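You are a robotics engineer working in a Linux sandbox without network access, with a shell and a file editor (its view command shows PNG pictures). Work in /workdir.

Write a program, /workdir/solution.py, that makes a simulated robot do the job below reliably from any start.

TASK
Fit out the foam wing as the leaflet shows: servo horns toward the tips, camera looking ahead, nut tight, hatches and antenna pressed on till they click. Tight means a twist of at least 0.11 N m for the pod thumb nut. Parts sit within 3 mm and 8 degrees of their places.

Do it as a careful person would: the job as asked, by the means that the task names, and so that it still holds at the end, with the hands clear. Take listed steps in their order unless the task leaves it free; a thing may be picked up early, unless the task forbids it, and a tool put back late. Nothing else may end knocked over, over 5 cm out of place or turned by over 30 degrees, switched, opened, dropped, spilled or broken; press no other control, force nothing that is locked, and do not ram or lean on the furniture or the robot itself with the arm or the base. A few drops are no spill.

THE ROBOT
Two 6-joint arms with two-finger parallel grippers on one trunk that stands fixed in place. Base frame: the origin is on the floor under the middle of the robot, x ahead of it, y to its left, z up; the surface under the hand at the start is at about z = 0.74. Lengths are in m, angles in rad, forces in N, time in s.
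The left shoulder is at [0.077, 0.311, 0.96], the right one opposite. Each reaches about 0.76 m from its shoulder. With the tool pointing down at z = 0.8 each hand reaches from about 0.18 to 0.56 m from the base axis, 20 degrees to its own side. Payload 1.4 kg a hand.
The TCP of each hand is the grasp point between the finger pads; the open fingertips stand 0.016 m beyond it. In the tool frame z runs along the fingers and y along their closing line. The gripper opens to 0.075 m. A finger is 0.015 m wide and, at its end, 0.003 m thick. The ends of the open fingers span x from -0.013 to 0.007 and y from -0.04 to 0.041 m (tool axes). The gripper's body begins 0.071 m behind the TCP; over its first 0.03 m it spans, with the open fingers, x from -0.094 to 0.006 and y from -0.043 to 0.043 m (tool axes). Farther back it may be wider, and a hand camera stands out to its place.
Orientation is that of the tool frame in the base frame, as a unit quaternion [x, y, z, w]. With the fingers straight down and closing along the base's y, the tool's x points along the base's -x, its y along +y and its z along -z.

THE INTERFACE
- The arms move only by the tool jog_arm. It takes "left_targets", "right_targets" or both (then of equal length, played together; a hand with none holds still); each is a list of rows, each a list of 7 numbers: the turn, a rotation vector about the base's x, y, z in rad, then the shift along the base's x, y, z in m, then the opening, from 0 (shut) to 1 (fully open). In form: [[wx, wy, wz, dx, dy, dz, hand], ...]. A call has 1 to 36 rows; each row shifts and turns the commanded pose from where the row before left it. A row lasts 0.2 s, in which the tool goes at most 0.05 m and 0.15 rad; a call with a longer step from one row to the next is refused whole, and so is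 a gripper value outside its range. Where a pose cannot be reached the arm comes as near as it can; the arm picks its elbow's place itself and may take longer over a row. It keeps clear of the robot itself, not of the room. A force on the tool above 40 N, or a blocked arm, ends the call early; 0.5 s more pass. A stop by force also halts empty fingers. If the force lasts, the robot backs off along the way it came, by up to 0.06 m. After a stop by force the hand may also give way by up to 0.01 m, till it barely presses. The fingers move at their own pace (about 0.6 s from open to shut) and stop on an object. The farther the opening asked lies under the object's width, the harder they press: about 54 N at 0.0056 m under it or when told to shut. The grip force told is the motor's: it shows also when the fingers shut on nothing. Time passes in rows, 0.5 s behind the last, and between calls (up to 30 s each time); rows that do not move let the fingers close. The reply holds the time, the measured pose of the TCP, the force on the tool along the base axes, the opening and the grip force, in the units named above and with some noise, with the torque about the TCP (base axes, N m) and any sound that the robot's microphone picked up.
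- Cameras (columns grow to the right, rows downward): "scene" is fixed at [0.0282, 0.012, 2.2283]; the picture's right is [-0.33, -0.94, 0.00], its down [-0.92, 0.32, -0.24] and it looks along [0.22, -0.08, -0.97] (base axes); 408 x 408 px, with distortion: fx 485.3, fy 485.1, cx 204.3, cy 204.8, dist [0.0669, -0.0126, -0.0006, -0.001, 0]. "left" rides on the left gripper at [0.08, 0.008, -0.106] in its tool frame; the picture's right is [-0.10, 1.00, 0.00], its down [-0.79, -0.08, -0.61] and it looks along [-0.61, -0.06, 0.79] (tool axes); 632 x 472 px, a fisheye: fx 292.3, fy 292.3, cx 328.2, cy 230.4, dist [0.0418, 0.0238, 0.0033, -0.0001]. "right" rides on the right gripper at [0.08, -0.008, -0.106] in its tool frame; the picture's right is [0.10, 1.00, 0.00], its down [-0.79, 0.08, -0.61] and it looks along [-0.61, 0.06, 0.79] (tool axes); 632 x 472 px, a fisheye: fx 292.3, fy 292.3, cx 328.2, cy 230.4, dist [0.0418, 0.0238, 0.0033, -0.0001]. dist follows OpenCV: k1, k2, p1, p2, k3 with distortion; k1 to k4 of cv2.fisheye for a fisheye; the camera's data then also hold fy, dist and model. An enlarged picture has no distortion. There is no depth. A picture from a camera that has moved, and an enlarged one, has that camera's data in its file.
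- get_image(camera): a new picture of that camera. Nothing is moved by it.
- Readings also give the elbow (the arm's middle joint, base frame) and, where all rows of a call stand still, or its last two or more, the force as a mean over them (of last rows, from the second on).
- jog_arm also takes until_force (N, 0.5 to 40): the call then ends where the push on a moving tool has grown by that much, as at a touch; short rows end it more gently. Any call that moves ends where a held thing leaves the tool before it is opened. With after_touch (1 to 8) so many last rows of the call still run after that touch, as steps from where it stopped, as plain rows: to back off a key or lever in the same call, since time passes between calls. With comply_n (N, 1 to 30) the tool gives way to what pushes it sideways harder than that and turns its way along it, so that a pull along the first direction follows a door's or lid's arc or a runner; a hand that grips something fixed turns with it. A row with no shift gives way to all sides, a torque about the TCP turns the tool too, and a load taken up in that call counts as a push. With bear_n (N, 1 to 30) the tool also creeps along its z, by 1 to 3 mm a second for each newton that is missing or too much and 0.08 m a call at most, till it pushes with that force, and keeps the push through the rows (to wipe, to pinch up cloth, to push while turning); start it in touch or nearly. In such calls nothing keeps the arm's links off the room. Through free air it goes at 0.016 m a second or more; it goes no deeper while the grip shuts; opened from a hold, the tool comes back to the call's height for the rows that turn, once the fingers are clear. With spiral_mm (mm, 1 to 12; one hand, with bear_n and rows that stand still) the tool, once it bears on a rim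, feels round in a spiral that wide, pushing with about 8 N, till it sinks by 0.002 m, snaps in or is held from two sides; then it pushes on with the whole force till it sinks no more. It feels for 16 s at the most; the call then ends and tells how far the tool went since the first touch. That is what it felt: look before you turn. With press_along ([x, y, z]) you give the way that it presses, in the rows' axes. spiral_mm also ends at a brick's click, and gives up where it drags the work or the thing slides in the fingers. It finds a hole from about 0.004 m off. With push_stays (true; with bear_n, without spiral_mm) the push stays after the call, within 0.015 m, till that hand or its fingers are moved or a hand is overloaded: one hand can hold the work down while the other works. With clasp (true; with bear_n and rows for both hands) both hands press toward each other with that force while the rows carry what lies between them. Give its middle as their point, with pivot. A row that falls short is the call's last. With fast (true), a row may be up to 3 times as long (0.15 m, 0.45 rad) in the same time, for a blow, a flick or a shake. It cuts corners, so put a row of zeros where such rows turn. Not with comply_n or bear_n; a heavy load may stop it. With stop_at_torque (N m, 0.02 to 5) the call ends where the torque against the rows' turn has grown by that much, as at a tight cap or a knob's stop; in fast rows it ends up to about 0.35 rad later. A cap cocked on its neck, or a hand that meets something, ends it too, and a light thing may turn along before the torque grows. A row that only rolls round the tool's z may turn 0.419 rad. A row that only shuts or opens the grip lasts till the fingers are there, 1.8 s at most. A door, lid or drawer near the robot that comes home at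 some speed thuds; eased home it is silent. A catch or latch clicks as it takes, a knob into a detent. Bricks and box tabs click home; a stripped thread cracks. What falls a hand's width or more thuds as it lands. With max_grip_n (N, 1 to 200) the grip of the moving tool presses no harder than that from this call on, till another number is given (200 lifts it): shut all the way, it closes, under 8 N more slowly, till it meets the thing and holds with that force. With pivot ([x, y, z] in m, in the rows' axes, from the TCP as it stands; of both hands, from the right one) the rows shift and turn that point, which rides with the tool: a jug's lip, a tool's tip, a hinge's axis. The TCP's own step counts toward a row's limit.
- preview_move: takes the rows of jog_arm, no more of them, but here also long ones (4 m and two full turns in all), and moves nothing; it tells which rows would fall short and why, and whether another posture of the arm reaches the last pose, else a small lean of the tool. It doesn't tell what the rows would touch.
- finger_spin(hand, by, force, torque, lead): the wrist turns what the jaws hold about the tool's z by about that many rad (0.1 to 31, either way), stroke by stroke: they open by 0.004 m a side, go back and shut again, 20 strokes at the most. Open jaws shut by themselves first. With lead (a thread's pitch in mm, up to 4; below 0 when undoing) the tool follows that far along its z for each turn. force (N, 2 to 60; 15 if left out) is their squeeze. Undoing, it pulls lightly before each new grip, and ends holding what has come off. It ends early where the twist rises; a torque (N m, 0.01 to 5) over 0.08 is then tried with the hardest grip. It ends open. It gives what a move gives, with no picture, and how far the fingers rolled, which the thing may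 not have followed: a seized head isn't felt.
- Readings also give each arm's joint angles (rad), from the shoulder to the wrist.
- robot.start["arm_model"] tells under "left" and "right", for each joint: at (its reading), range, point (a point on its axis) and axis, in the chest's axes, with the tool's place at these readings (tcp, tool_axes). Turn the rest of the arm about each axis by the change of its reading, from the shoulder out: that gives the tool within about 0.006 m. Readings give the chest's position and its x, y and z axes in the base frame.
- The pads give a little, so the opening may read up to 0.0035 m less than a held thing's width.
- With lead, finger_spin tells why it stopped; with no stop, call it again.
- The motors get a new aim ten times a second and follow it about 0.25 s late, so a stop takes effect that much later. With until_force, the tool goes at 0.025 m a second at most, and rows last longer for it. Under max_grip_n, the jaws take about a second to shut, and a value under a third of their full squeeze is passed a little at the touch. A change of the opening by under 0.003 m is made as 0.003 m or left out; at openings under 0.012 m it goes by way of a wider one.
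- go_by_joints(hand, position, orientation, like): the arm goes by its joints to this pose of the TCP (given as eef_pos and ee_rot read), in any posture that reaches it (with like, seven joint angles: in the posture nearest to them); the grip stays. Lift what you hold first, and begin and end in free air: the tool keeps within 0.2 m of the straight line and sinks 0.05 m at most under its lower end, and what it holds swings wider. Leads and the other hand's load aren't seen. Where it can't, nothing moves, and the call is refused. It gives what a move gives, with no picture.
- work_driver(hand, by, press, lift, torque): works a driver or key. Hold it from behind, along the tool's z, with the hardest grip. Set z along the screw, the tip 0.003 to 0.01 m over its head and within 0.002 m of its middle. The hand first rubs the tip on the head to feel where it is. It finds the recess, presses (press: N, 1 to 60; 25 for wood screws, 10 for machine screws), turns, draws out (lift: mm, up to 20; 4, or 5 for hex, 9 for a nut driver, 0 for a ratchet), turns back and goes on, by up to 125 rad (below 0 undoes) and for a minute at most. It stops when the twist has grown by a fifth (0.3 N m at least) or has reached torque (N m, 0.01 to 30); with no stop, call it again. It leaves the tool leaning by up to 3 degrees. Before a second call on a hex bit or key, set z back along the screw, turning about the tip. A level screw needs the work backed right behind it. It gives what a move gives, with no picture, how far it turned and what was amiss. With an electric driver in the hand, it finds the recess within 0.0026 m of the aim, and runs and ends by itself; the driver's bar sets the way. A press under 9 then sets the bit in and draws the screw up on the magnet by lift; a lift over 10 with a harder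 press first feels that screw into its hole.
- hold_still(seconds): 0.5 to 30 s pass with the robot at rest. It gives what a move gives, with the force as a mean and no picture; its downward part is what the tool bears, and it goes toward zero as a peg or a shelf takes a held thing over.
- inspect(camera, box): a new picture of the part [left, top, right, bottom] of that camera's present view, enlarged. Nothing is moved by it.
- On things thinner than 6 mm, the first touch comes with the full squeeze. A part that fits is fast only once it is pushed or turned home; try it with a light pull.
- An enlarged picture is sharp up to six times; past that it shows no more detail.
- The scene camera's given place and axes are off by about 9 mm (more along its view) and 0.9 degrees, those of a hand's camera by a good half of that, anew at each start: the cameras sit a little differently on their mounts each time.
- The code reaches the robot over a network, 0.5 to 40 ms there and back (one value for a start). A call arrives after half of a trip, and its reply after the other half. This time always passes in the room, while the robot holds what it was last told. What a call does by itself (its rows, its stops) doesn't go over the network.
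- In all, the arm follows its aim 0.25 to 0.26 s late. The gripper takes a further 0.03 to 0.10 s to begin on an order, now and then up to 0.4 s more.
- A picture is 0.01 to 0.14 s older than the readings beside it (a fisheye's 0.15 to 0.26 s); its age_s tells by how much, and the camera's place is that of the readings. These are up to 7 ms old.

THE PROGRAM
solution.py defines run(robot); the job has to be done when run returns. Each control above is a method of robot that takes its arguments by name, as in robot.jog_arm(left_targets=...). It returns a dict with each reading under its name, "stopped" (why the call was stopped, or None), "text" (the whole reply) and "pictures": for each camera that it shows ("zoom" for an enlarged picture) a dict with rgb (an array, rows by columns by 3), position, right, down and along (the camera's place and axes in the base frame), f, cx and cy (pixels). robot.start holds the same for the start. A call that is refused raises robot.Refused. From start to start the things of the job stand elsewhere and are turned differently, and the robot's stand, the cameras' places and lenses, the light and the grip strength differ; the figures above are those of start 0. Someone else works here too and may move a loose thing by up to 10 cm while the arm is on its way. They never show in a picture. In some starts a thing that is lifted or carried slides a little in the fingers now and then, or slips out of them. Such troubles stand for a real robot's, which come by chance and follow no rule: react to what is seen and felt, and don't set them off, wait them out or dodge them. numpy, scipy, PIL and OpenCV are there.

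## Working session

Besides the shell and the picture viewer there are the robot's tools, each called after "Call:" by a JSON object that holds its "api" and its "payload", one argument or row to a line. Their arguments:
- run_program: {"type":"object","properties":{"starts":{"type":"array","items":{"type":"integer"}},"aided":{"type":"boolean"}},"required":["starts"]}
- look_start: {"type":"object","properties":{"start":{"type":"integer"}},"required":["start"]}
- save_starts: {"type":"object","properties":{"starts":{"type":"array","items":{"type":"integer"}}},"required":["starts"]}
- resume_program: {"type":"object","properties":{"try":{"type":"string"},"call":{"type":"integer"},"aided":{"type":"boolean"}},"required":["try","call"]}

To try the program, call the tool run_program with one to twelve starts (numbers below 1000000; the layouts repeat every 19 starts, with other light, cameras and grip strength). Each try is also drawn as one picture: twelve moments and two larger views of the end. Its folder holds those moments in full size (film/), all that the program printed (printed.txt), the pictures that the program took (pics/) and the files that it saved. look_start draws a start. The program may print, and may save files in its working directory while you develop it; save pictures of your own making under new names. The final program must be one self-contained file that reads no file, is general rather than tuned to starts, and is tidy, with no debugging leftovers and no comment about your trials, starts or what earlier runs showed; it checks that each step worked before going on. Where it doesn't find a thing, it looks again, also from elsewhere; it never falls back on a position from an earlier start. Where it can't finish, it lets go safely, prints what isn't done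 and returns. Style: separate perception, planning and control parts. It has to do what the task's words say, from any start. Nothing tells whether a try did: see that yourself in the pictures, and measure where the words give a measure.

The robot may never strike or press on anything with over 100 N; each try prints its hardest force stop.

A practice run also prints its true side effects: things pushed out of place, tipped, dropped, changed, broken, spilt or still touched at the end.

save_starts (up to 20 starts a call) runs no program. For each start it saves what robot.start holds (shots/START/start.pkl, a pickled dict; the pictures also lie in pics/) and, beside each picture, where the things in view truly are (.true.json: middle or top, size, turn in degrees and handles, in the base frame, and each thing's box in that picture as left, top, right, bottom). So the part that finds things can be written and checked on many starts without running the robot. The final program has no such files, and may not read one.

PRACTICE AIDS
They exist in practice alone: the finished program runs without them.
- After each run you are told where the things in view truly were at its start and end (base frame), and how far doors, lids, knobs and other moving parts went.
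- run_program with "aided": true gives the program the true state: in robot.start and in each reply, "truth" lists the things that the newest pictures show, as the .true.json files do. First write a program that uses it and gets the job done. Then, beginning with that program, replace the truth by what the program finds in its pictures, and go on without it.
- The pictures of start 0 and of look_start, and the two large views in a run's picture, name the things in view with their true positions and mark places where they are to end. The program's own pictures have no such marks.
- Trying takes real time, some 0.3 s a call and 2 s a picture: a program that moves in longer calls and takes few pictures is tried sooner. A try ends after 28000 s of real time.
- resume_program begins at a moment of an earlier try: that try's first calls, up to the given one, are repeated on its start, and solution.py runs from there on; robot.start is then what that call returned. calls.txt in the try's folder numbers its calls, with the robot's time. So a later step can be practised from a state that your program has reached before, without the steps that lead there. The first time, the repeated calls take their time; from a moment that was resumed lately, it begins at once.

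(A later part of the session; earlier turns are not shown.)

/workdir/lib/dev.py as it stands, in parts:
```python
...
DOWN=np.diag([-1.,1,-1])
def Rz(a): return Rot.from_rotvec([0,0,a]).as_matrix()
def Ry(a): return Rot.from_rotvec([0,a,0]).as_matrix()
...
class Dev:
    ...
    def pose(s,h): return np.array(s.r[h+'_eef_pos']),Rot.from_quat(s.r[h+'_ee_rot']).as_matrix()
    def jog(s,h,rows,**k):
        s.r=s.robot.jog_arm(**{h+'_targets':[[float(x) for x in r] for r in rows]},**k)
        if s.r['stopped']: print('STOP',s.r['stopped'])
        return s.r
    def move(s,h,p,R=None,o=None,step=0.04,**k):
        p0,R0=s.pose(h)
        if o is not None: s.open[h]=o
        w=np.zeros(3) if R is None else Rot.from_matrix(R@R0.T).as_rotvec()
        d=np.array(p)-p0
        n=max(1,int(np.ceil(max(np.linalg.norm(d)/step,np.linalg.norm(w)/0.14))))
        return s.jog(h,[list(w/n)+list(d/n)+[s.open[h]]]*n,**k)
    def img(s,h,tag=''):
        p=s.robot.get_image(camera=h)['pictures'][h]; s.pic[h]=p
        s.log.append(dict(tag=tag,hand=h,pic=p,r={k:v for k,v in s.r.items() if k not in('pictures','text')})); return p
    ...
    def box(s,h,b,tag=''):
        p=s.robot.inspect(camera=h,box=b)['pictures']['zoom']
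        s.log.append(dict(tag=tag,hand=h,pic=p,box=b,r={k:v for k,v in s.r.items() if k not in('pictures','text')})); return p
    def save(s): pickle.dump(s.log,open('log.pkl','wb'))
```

View /workdir/v/a.png

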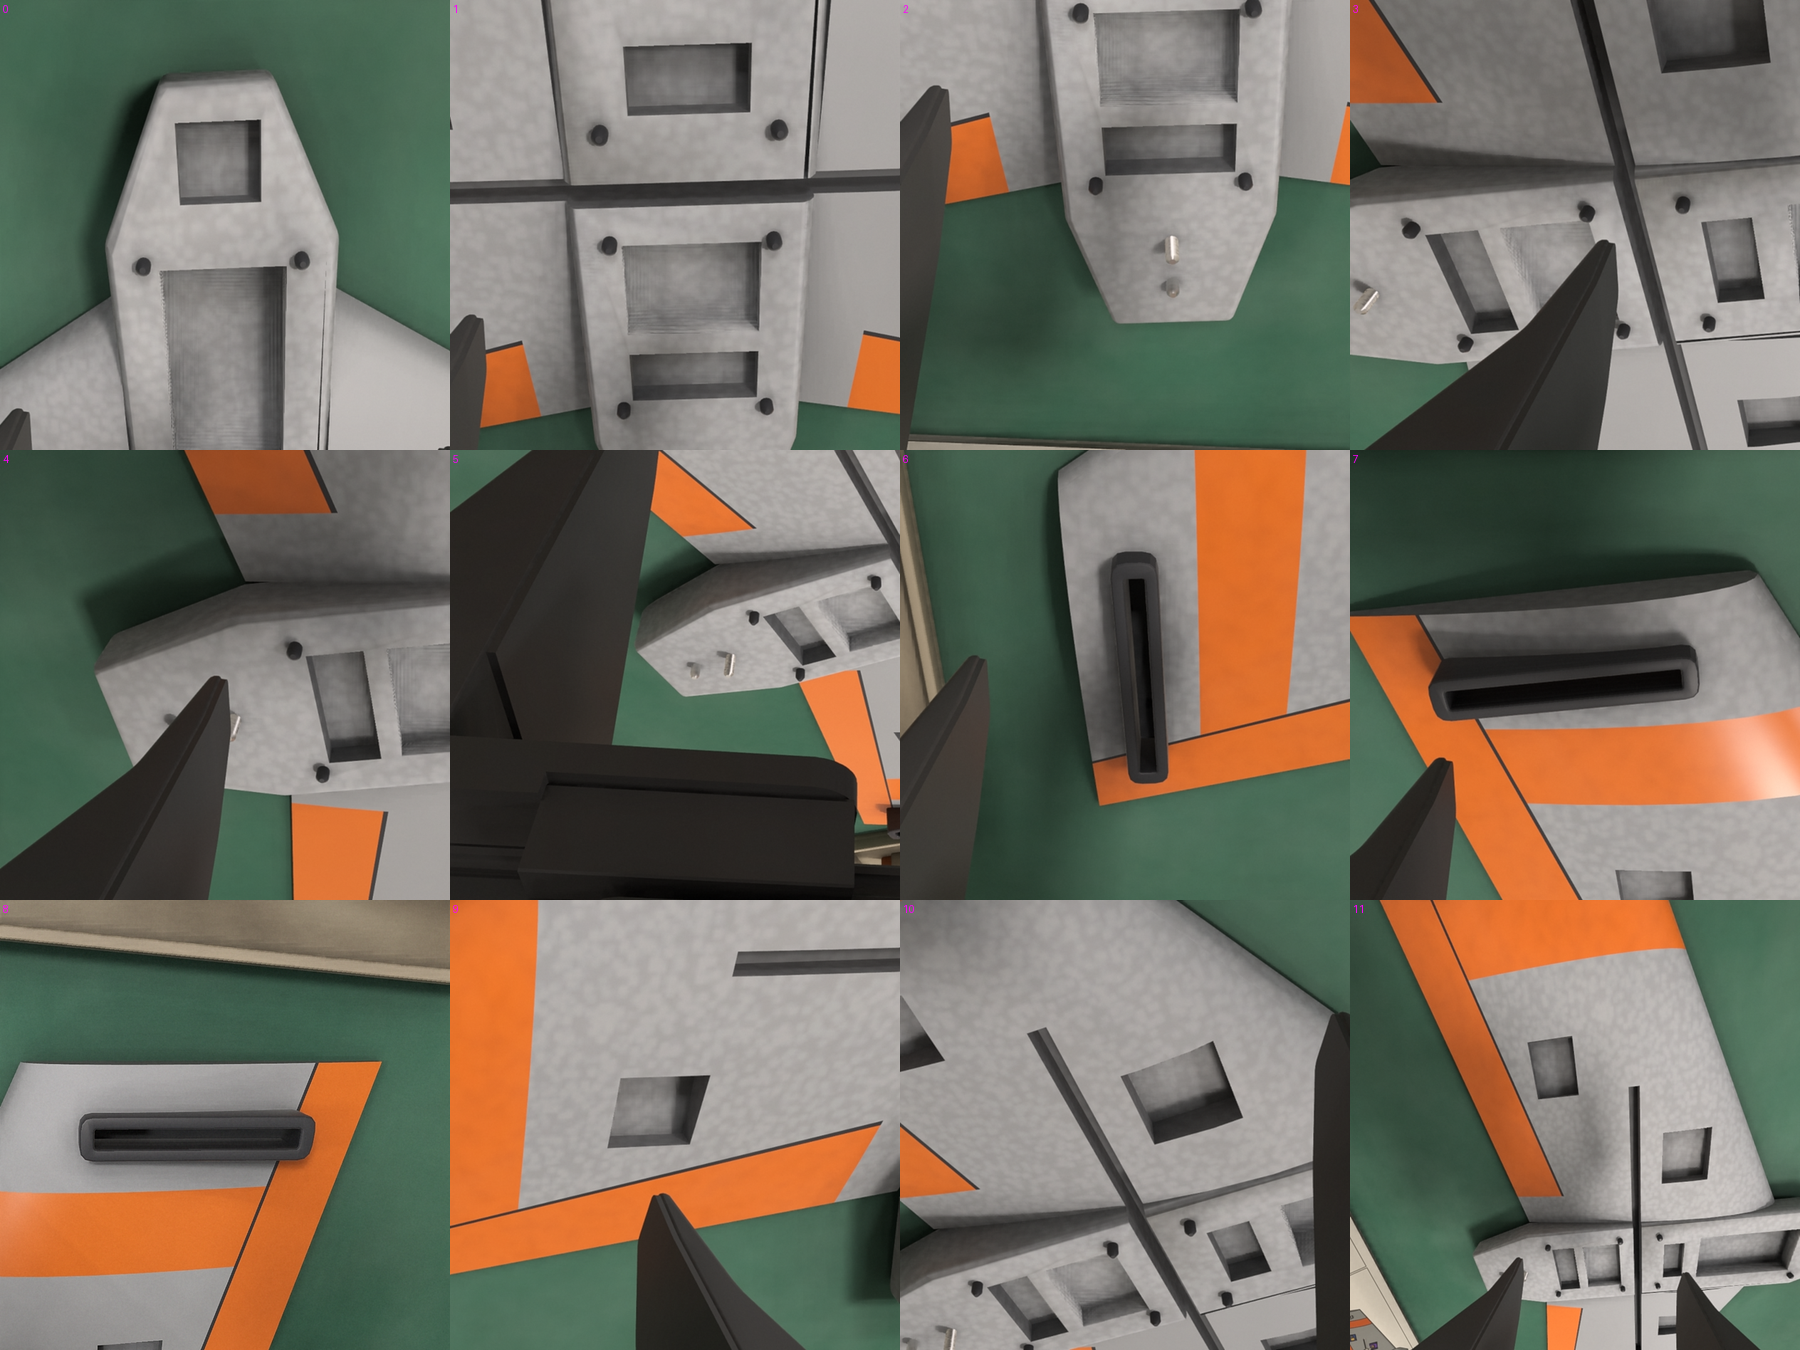

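```bash
cd /workdir
cat > solution.py <<'EOF'
import sys; sys.path.insert(0,'/workdir/lib')
from dev import *
def run(robot):
    d=Dev(robot)
    rng=np.random.default_rng(int(robot.start['left_eef_pos'][0]*1e4))
    w=[t for t in robot.start['truth'] if t['name']=='foam wing'][0]; c=np.array(w['centre'])
    d.move('left',(0.28,0.38,0.97),DOWN); d.move('right',(0.28,-0.42,0.97),DOWN)
    truth={}
    for h,sg in (('right',-1),('left',1)):
        y=c[1]+sg*0.35
        for k,(p,yaw) in enumerate((((0.28,y,0.97),0),((c[0]+0.03,y,0.92),0),((0.33,c[1]+sg*0.08,0.95),0))):
            d.move(h,p,Rz(yaw)@DOWN); d.jog(h,[[0]*6+[1]]); d.img(h,f'survey {h}{k}')
            if k==0: d.box(h,[170,20,490,260],f'survey {h}{k} z')
            if k==1: d.box(h,[190,0,470,230],f'survey {h}{k} z')
        base=np.array([0.06,sg*0.3]); n=0
        while n<9:
            p=np.array([c[0]+rng.uniform(-0.12,0.08),c[1]+sg*rng.uniform(-0.1,0.22),rng.uniform(0.84,0.92)])
            if abs(p[1]-c[1])>0.13 and sg>0: p[2]=max(p[2],0.88)
            rad=np.arctan2(p[1]-base[1],p[0]-base[0]); yaw=rad+rng.uniform(-1.6,1.6)
            tilt=rng.uniform(-0.6,0.3) if n%3==2 else 0
            R=Rz(yaw)@Ry(tilt)@DOWN
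            wr=p-0.24*R[:,2]
            if not 0.22<np.linalg.norm(wr[:2]-base)<0.49 or p[0]<0.24 or wr[0]<0.2: continue
            aim=p[:2]-0.0*R[:2,0]
            p0,R0=d.pose(h)
            if Rot.from_matrix(R@R0.T).magnitude()>2.6: continue
            d.move(h,p,R); d.jog(h,[[0]*6+[1]]); d.img(h,f'cal {h}{n}'); n+=1
        p0,_=d.pose(h); d.move(h,(0.3,p0[1],0.96),Rz(-sg*0.6)@DOWN)
        d.move(h,(0.28,sg*0.4,0.97),DOWN)
    d.save()
EOF
```

```text
(no output)
```

Call:
{"api": "run_program", "payload": {
  "starts": [1,2,3,4,5,6,7,8,9],
  "aided": true
}}

```text
start 1: the program ran to its end; ended at 76 s after 82 calls; force stops 0; side effects: none; picture: runs/006_start1/film.png
truly, at the start (base frame, m): foam wing middle [0.381, -0.07, 0.758], turned -89.0 degrees; carbon spar middle [0.389, -0.355, 0.75], turned -3.0 degrees; wing battery middle [0.304, 0.315, 0.756], turned -88.0 degrees; radio receiver middle [0.287, 0.255, 0.751], turned -88.0 degrees; autopilot module middle [0.384, 0.319, 0.752], turned -88.0 degrees; motor driver middle [0.331, 0.256, 0.751], turned -88.0 degrees; wing camera middle [0.431, 0.266, 0.757], turned -174.0 degrees; satellite receiver middle [0.387, 0.257, 0.752], turned -88.0 degrees; video transmitter middle [0.442, 0.321, 0.755], turned -88.0 degrees; servo middle [0.293, 0.201, 0.756], turned -88.0 degrees; servo middle [0.349, 0.203, 0.756], turned -88.0 degrees; wing fin middle [0.424, 0.208, 0.783], turned -88.0 degrees; wing fin middle [0.506, 0.212, 0.783], turned -88.0 degrees; motor pod middle [0.498, 0.293, 0.759], turned -88.0 degrees; nose hatch middle [0.38, -0.42, 0.753], turned 83.0 degrees; tail hatch middle [0.489, -0.462, 0.752], turned -18.0 degrees
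truly, at the end (base frame, m): foam wing middle [0.381, -0.07, 0.758], turned -89.0 degrees; carbon spar middle [0.389, -0.355, 0.75], turned -3.0 degrees; wing battery middle [0.304, 0.315, 0.756], turned -88.0 degrees; radio receiver middle [0.287, 0.255, 0.751], turned -88.0 degrees; autopilot module middle [0.384, 0.319, 0.752], turned -88.0 degrees; motor driver middle [0.331, 0.256, 0.751], turned -88.0 degrees; wing camera middle [0.431, 0.266, 0.757], turned -174.0 degrees; satellite receiver middle [0.387, 0.257, 0.752], turned -88.0 degrees; video transmitter middle [0.442, 0.321, 0.755], turned -88.0 degrees; servo middle [0.293, 0.201, 0.756], turned -88.0 degrees; servo middle [0.349, 0.203, 0.756], turned -88.0 degrees; wing fin middle [0.424, 0.208, 0.783], turned -88.0 degrees; wing fin middle [0.506, 0.212, 0.783], turned -88.0 degrees; motor pod middle [0.498, 0.293, 0.759], turned -88.0 degrees; nose hatch middle [0.38, -0.42, 0.753], turned 83.0 degrees; tail hatch middle [0.489, -0.462, 0.752], turned -18.0 degrees

start 2: the program ran to its end; ended at 81 s after 82 calls; force stops 0; side effects: none; picture: runs/006_start2/film.png
truly, at the start (base frame, m): foam wing middle [0.433, -0.173, 0.758], turned -85.0 degrees; carbon spar middle [0.452, -0.452, 0.75], turned 0.0 degrees; wing battery middle [0.356, 0.22, 0.756], turned -90.0 degrees; radio receiver middle [0.336, 0.16, 0.751], turned -90.0 degrees; autopilot module middle [0.436, 0.22, 0.752], turned -90.0 degrees; motor driver middle [0.38, 0.16, 0.751], turned -90.0 degrees; wing camera middle [0.483, 0.162, 0.757], turned 176.0 degrees; satellite receiver middle [0.421, 0.169, 0.752], turned 163.0 degrees; video transmitter middle [0.494, 0.22, 0.755], turned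 -90.0 degrees; servo middle [0.34, 0.106, 0.756], turned -90.0 degrees; servo middle [0.396, 0.106, 0.756], turned -90.0 degrees; wing fin middle [0.471, 0.108, 0.783], turned -90.0 degrees; wing fin middle [0.553, 0.108, 0.783], turned -90.0 degrees; motor pod middle [0.548, 0.19, 0.759], turned -90.0 degrees; nose hatch middle [0.382, -0.512, 0.753], turned -90.0 degrees; tail hatch middle [0.492, -0.512, 0.752], turned 68.0 degrees
truly, at the end (base frame, m): foam wing middle [0.433, -0.173, 0.758], turned -85.0 degrees; carbon spar middle [0.452, -0.452, 0.75], turned 0.0 degrees; wing battery middle [0.356, 0.22, 0.756], turned -90.0 degrees; radio receiver middle [0.336, 0.16, 0.751], turned -90.0 degrees; autopilot module middle [0.436, 0.22, 0.752], turned -90.0 degrees; motor driver middle [0.38, 0.16, 0.751], turned -90.0 degrees; wing camera middle [0.483, 0.162, 0.757], turned 176.0 degrees; satellite receiver middle [0.421, 0.169, 0.752], turned 163.0 degrees; video transmitter middle [0.494, 0.22, 0.755], turned -90.0 degrees; servo middle [0.34, 0.106, 0.756], turned -90.0 degrees; servo middle [0.396, 0.106, 0.756], turned -90.0 degrees; wing fin middle [0.471, 0.108, 0.783], turned -90.0 degrees; wing fin middle [0.553, 0.108, 0.783], turned -90.0 degrees; motor pod middle [0.548, 0.19, 0.759], turned -90.0 degrees; nose hatch middle [0.382, -0.512, 0.753], turned -90.0 degrees; tail hatch middle [0.492, -0.512, 0.752], turned 68.0 degrees

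start 3: the program ran to its end; ended at 78 s after 82 calls; force stops 0; side effects: none; picture: runs/006_start3/film.png
truly, at the start (base frame, m): foam wing middle [0.446, -0.122, 0.758], turned -94.0 degrees; carbon spar middle [0.455, -0.425, 0.75], turned 11.0 degrees; wing battery middle [0.354, 0.285, 0.756], turned 79.0 degrees; radio receiver middle [0.336, 0.21, 0.751], turned -90.0 degrees; autopilot module middle [0.428, 0.205, 0.752], turned -14.0 degrees; motor driver middle [0.484, 0.196, 0.751], turned -60.0 degrees; wing camera middle [0.536, 0.205, 0.757], turned -113.0 degrees; satellite receiver middle [0.32, 0.162, 0.752], turned 163.0 degrees; video transmitter middle [0.479, 0.287, 0.755], turned 8.0 degrees; servo middle [0.374, 0.215, 0.756], turned -38.0 degrees; servo middle [0.379, 0.17, 0.756], turned -120.0 degrees; wing fin middle [0.471, 0.158, 0.783], turned -90.0 degrees; wing fin middle [0.553, 0.158, 0.783], turned -90.0 degrees; motor pod middle [0.744, 0.179, 0.755], turned -72.0 degrees; nose hatch middle [0.398, -0.497, 0.753], turned -79.0 degrees; tail hatch middle [0.523, -0.473, 0.752], turned -79.0 degrees
truly, at the end (base frame, m): foam wing middle [0.446, -0.122, 0.758], turned -94.0 degrees; carbon spar middle [0.455, -0.425, 0.75], turned 11.0 degrees; wing battery middle [0.354, 0.285, 0.756], turned 79.0 degrees; radio receiver middle [0.336, 0.21, 0.751], turned -90.0 degrees; autopilot module middle [0.428, 0.205, 0.752], turned -14.0 degrees; motor driver middle [0.484, 0.196, 0.751], turned -60.0 degrees; wing camera middle [0.536, 0.205, 0.757], turned -113.0 degrees; satellite receiver middle [0.32, 0.162, 0.752], turned 163.0 degrees; video transmitter middle [0.479, 0.287, 0.755],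 turned 8.0 degrees; servo middle [0.374, 0.215, 0.756], turned -38.0 degrees; servo middle [0.379, 0.17, 0.756], turned -120.0 degrees; wing fin middle [0.471, 0.158, 0.783], turned -90.0 degrees; wing fin middle [0.553, 0.158, 0.783], turned -90.0 degrees; motor pod middle [0.744, 0.179, 0.755], turned -72.0 degrees; nose hatch middle [0.398, -0.497, 0.753], turned -79.0 degrees; tail hatch middle [0.523, -0.473, 0.752], turned -79.0 degrees

start 4: the program ran to its end; ended at 77 s after 82 calls; force stops 0; side effects: none; picture: runs/006_start4/film.png
truly, at the start (base frame, m): foam wing middle [0.413, -0.072, 0.758], turned -88.0 degrees; carbon spar middle [0.417, -0.386, 0.75], turned -3.0 degrees; wing battery middle [0.306, 0.32, 0.756], turned -90.0 degrees; radio receiver middle [0.287, 0.274, 0.751], turned -71.0 degrees; autopilot module middle [0.329, 0.265, 0.752], turned -76.0 degrees; motor driver middle [0.214, 0.228, 0.747], turned 89.0 degrees; wing camera middle [0.444, 0.258, 0.757], turned -90.0 degrees; satellite receiver middle [0.386, 0.258, 0.752], turned -90.0 degrees; video transmitter middle [0.444, 0.32, 0.755], turned -90.0 degrees; servo middle [0.279, 0.198, 0.756], turned -179.0 degrees; servo middle [0.346, 0.206, 0.756], turned -90.0 degrees; wing fin middle [0.421, 0.208, 0.783], turned -90.0 degrees; wing fin middle [0.503, 0.208, 0.783], turned -90.0 degrees; motor pod middle [0.498, 0.29, 0.759], turned -90.0 degrees; nose hatch middle [0.328, -0.469, 0.753], turned 157.0 degrees; tail hatch middle [0.458, -0.45, 0.752], turned 76.0 degrees
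truly, at the end (base frame, m): foam wing middle [0.413, -0.072, 0.758], turned -88.0 degrees; carbon spar middle [0.417, -0.386, 0.75], turned -3.0 degrees; wing battery middle [0.306, 0.32, 0.756], turned -90.0 degrees; radio receiver middle [0.287, 0.274, 0.751], turned -71.0 degrees; autopilot module middle [0.329, 0.265, 0.752], turned -76.0 degrees; motor driver middle [0.214, 0.228, 0.747], turned 89.0 degrees; wing camera middle [0.444, 0.258, 0.757], turned -90.0 degrees; satellite receiver middle [0.386, 0.258, 0.752], turned -90.0 degrees; video transmitter middle [0.444, 0.32, 0.755], turned -90.0 degrees; servo middle [0.279, 0.198, 0.756], turned -179.0 degrees; servo middle [0.346, 0.206, 0.756], turned -90.0 degrees; wing fin middle [0.421, 0.208, 0.783], turned -90.0 degrees; wing fin middle [0.503, 0.208, 0.783], turned -90.0 degrees; motor pod middle [0.498, 0.29, 0.759], turned -90.0 degrees; nose hatch middle [0.328, -0.469, 0.753], turned 157.0 degrees; tail hatch middle [0.458, -0.45, 0.752], turned 76.0 degrees

start 5: the program ran to its end; ended at 78 s after 82 calls; force stops 0; side effects: none; picture: runs/006_start5/film.png
truly, at the start (base frame, m): foam wing middle [0.418, -0.121, 0.758], turned -92.0 degrees; carbon spar middle [0.41, -0.392, 0.75], turned 0.0 degrees; wing battery middle [0.321, 0.281, 0.756], turned 79.0 degrees; radio receiver middle [0.291, 0.188, 0.751], turned 20.0 degrees; autopilot module middle [0.386, 0.27, 0.752], turned -90.0 degrees; motor driver middle [0.33, 0.21, 0.751], turned -90.0 degrees; wing camera middle [0.444, 0.208, 0.757], turned -90.0 degrees; satellite receiver middle [0.386, 0.208, 0.752], turned -90.0 degrees; video transmitter middle [0.347, 0.147, 0.755], turned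 -89.0 degrees; servo middle [0.279, 0.15, 0.756], turned -1.0 degrees; servo middle [0.236, 0.323, 0.752], turned -125.0 degrees; wing fin middle [0.421, 0.158, 0.783], turned -90.0 degrees; wing fin middle [0.503, 0.158, 0.783], turned -90.0 degrees; motor pod middle [0.498, 0.24, 0.759], turned -90.0 degrees; nose hatch middle [0.34, -0.452, 0.753], turned -90.0 degrees; tail hatch middle [0.468, -0.453, 0.752], turned -90.0 degrees
truly, at the end (base frame, m): foam wing middle [0.418, -0.121, 0.758], turned -92.0 degrees; carbon spar middle [0.41, -0.392, 0.75], turned 0.0 degrees; wing battery middle [0.321, 0.281, 0.756], turned 79.0 degrees; radio receiver middle [0.291, 0.188, 0.751], turned 20.0 degrees; autopilot module middle [0.386, 0.27, 0.752], turned -90.0 degrees; motor driver middle [0.33, 0.21, 0.751], turned -90.0 degrees; wing camera middle [0.444, 0.208, 0.757], turned -90.0 degrees; satellite receiver middle [0.386, 0.208, 0.752], turned -90.0 degrees; video transmitter middle [0.347, 0.147, 0.755], turned -89.0 degrees; servo middle [0.279, 0.15, 0.756], turned -1.0 degrees; servo middle [0.236, 0.323, 0.752], turned -125.0 degrees; wing fin middle [0.421, 0.158, 0.783], turned -90.0 degrees; wing fin middle [0.503, 0.158, 0.783], turned -90.0 degrees; motor pod middle [0.498, 0.24, 0.759], turned -90.0 degrees; nose hatch middle [0.34, -0.452, 0.753], turned -90.0 degrees; tail hatch middle [0.468, -0.453, 0.752], turned -90.0 degrees

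start 6: the program ran to its end; ended at 82 s after 82 calls; force stops 0; side effects: none; picture: runs/006_start6/film.png
truly, at the start (base frame, m): foam wing middle [0.459, -0.018, 0.758], turned -88.0 degrees; carbon spar middle [0.46, -0.304, 0.75], turned -3.0 degrees; wing battery middle [0.356, 0.37, 0.756], turned -90.0 degrees; radio receiver middle [0.336, 0.31, 0.751], turned -90.0 degrees; autopilot module middle [0.425, 0.382, 0.752], turned -81.0 degrees; motor driver middle [0.39, 0.312, 0.751], turned 96.0 degrees; wing camera middle [0.482, 0.324, 0.757], turned -96.0 degrees; satellite receiver middle [0.436, 0.308, 0.752], turned -90.0 degrees; video transmitter middle [0.494, 0.37, 0.755], turned -90.0 degrees; servo middle [0.34, 0.256, 0.756], turned -90.0 degrees; servo middle [0.396, 0.256, 0.756], turned -90.0 degrees; wing fin middle [0.471, 0.258, 0.783], turned -90.0 degrees; wing fin middle [0.553, 0.258, 0.783], turned -90.0 degrees; motor pod middle [0.548, 0.34, 0.759], turned -90.0 degrees; nose hatch middle [0.387, -0.36, 0.753], turned -93.0 degrees; tail hatch middle [0.515, -0.367, 0.752], turned -93.0 degrees
truly, at the end (base frame, m): foam wing middle [0.459, -0.018, 0.758], turned -88.0 degrees; carbon spar middle [0.46, -0.304, 0.75], turned -3.0 degrees; wing battery middle [0.356, 0.37, 0.756], turned -90.0 degrees; radio receiver middle [0.336, 0.31, 0.751], turned -90.0 degrees; autopilot module middle [0.425, 0.382, 0.752], turned -81.0 degrees; motor driver middle [0.39, 0.312, 0.751], turned 96.0 degrees; wing camera middle [0.482, 0.324, 0.757], turned -96.0 degrees; satellite receiver middle [0.436, 0.308, 0.752], turned -90.0 degrees; video transmitter middle [0.494, 0.37, 0.755], turned -90.0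 degrees; servo middle [0.34, 0.256, 0.756], turned -90.0 degrees; servo middle [0.396, 0.256, 0.756], turned -90.0 degrees; wing fin middle [0.471, 0.258, 0.783], turned -90.0 degrees; wing fin middle [0.553, 0.258, 0.783], turned -90.0 degrees; motor pod middle [0.548, 0.34, 0.759], turned -90.0 degrees; nose hatch middle [0.387, -0.36, 0.753], turned -93.0 degrees; tail hatch middle [0.515, -0.367, 0.752], turned -93.0 degrees

start 7: the program ran to its end; ended at 79 s after 82 calls; force stops 0; side effects: none; picture: runs/006_start7/film.png
truly, at the start (base frame, m): foam wing middle [0.344, -0.067, 0.758], turned -89.0 degrees; carbon spar middle [0.379, -0.374, 0.75], turned 8.0 degrees; wing battery middle [0.256, 0.32, 0.756], turned -90.0 degrees; radio receiver middle [0.236, 0.243, 0.751], turned -150.0 degrees; autopilot module middle [0.346, 0.32, 0.752], turned -21.0 degrees; motor driver middle [0.274, 0.372, 0.747], turned -174.0 degrees; wing camera middle [0.189, 0.265, 0.753], turned 94.0 degrees; satellite receiver middle [0.336, 0.258, 0.752], turned -90.0 degrees; video transmitter middle [0.394, 0.32, 0.755], turned -90.0 degrees; servo middle [0.24, 0.206, 0.756], turned -90.0 degrees; servo middle [0.296, 0.206, 0.756], turned -90.0 degrees; wing fin middle [0.371, 0.208, 0.783], turned -90.0 degrees; wing fin middle [0.453, 0.208, 0.783], turned -90.0 degrees; motor pod middle [0.448, 0.29, 0.759], turned -90.0 degrees; nose hatch middle [0.318, -0.443, 0.753], turned -82.0 degrees; tail hatch middle [0.486, -0.414, 0.752], turned 81.0 degrees
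truly, at the end (base frame, m): foam wing middle [0.344, -0.067, 0.758], turned -89.0 degrees; carbon spar middle [0.379, -0.374, 0.75], turned 8.0 degrees; wing battery middle [0.256, 0.32, 0.756], turned -90.0 degrees; radio receiver middle [0.236, 0.243, 0.751], turned -150.0 degrees; autopilot module middle [0.346, 0.32, 0.752], turned -21.0 degrees; motor driver middle [0.274, 0.372, 0.747], turned -174.0 degrees; wing camera middle [0.189, 0.265, 0.753], turned 94.0 degrees; satellite receiver middle [0.336, 0.258, 0.752], turned -90.0 degrees; video transmitter middle [0.394, 0.32, 0.755], turned -90.0 degrees; servo middle [0.24, 0.206, 0.756], turned -90.0 degrees; servo middle [0.296, 0.206, 0.756], turned -90.0 degrees; wing fin middle [0.371, 0.208, 0.783], turned -90.0 degrees; wing fin middle [0.453, 0.208, 0.783], turned -90.0 degrees; motor pod middle [0.448, 0.29, 0.759], turned -90.0 degrees; nose hatch middle [0.318, -0.443, 0.753], turned -82.0 degrees; tail hatch middle [0.486, -0.414, 0.752], turned 81.0 degrees

start 8: the program ran to its end; ended at 72 s after 82 calls; force stops 0; side effects: none; picture: runs/006_start8/film.png
truly, at the start (base frame, m): foam wing middle [0.471, -0.03, 0.758], turned -90.0 degrees; carbon spar middle [0.462, -0.336, 0.75], turned 0.0 degrees; wing battery middle [0.386, 0.406, 0.756], turned -102.0 degrees; radio receiver middle [0.354, 0.351, 0.751], turned -102.0 degrees; autopilot module middle [0.469, 0.374, 0.752], turned -52.0 degrees; motor driver middle [0.396, 0.342, 0.751], turned -102.0 degrees; satellite receiver middle [0.451, 0.328, 0.752], turned -102.0 degrees; video transmitter middle [0.521, 0.376, 0.755], turned -102.0 degrees; servo middle [0.346, 0.298, 0.756], turned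 -102.0 degrees; servo middle [0.385, 0.287, 0.756], turned 40.0 degrees; wing fin middle [0.474, 0.272, 0.783], turned -102.0 degrees; wing fin middle [0.554, 0.254, 0.783], turned -102.0 degrees; motor pod middle [0.567, 0.335, 0.759], turned -102.0 degrees; nose hatch middle [0.391, -0.396, 0.753], turned -90.0 degrees; tail hatch middle [0.551, -0.456, 0.752], turned -71.0 degrees; pod thumb nut middle [0.324, -0.329, 0.75], turned 31.0 degrees
truly, at the end (base frame, m): foam wing middle [0.471, -0.03, 0.758], turned -90.0 degrees; carbon spar middle [0.462, -0.336, 0.75], turned 0.0 degrees; wing battery middle [0.386, 0.406, 0.756], turned -102.0 degrees; radio receiver middle [0.354, 0.351, 0.751], turned -102.0 degrees; autopilot module middle [0.469, 0.374, 0.752], turned -52.0 degrees; motor driver middle [0.396, 0.342, 0.751], turned -102.0 degrees; wing camera middle [0.507, 0.316, 0.757], turned -102.0 degrees; satellite receiver middle [0.451, 0.328, 0.752], turned -102.0 degrees; video transmitter middle [0.521, 0.376, 0.755], turned -102.0 degrees; servo middle [0.346, 0.298, 0.756], turned -102.0 degrees; servo middle [0.385, 0.287, 0.756], turned 40.0 degrees; wing fin middle [0.474, 0.272, 0.783], turned -102.0 degrees; wing fin middle [0.554, 0.254, 0.783], turned -102.0 degrees; motor pod middle [0.567, 0.335, 0.759], turned -102.0 degrees; nose hatch middle [0.391, -0.396, 0.753], turned -90.0 degrees; tail hatch middle [0.551, -0.456, 0.752], turned -71.0 degrees

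start 9: the program ran to its end; ended at 79 s after 82 calls; force stops 0; side effects: none; picture: runs/006_start9/film.png
truly, at the start (base frame, m): foam wing middle [0.404, -0.122, 0.758], turned -89.0 degrees; carbon spar middle [0.383, -0.405, 0.75], turned 8.0 degrees; wing battery middle [0.306, 0.276, 0.756], turned -92.0 degrees; radio receiver middle [0.285, 0.217, 0.751], turned -92.0 degrees; autopilot module middle [0.386, 0.274, 0.752], turned -92.0 degrees; motor driver middle [0.329, 0.216, 0.751], turned -92.0 degrees; wing camera middle [0.442, 0.211, 0.757], turned -92.0 degrees; satellite receiver middle [0.385, 0.212, 0.752], turned -92.0 degrees; video transmitter middle [0.444, 0.273, 0.755], turned -92.0 degrees; servo middle [0.287, 0.163, 0.756], turned -92.0 degrees; servo middle [0.343, 0.161, 0.756], turned -92.0 degrees; wing fin middle [0.418, 0.161, 0.783], turned -92.0 degrees; wing fin middle [0.5, 0.159, 0.783], turned -92.0 degrees; motor pod middle [0.497, 0.241, 0.759], turned -92.0 degrees; nose hatch middle [0.322, -0.474, 0.753], turned -82.0 degrees; tail hatch middle [0.499, -0.48, 0.752], turned 175.0 degrees
truly, at the end (base frame, m): foam wing middle [0.404, -0.122, 0.758], turned -89.0 degrees; carbon spar middle [0.383, -0.405, 0.75], turned 8.0 degrees; wing battery middle [0.306, 0.276, 0.756], turned -92.0 degrees; radio receiver middle [0.285, 0.217, 0.751], turned -92.0 degrees; autopilot module middle [0.386, 0.274, 0.752], turned -92.0 degrees; motor driver middle [0.329, 0.216, 0.751], turned -92.0 degrees; wing camera middle [0.442, 0.211, 0.757], turned -92.0 degrees; satellite receiver middle [0.385, 0.212, 0.752], turned -92.0 degrees; video transmitter middle [0.444, 0.273, 0.755],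 turned -92.0 degrees; servo middle [0.287, 0.163, 0.756], turned -92.0 degrees; servo middle [0.343, 0.161, 0.756], turned -92.0 degrees; wing fin middle [0.418, 0.161, 0.783], turned -92.0 degrees; wing fin middle [0.5, 0.159, 0.783], turned -92.0 degrees; motor pod middle [0.497, 0.241, 0.759], turned -92.0 degrees; nose hatch middle [0.322, -0.474, 0.753], turned -82.0 degrees; tail hatch middle [0.499, -0.48, 0.752], turned 175.0 degrees
```

```bash
cd /workdir; ls runs; cat runs/*/printed.txt | grep -c STOP
```

```text
002_start0
003_start0
004_start0
005_start0
006_start1
006_start2
006_start3
006_start4
006_start5
006_start6
006_start7
006_start8
006_start9
0
```

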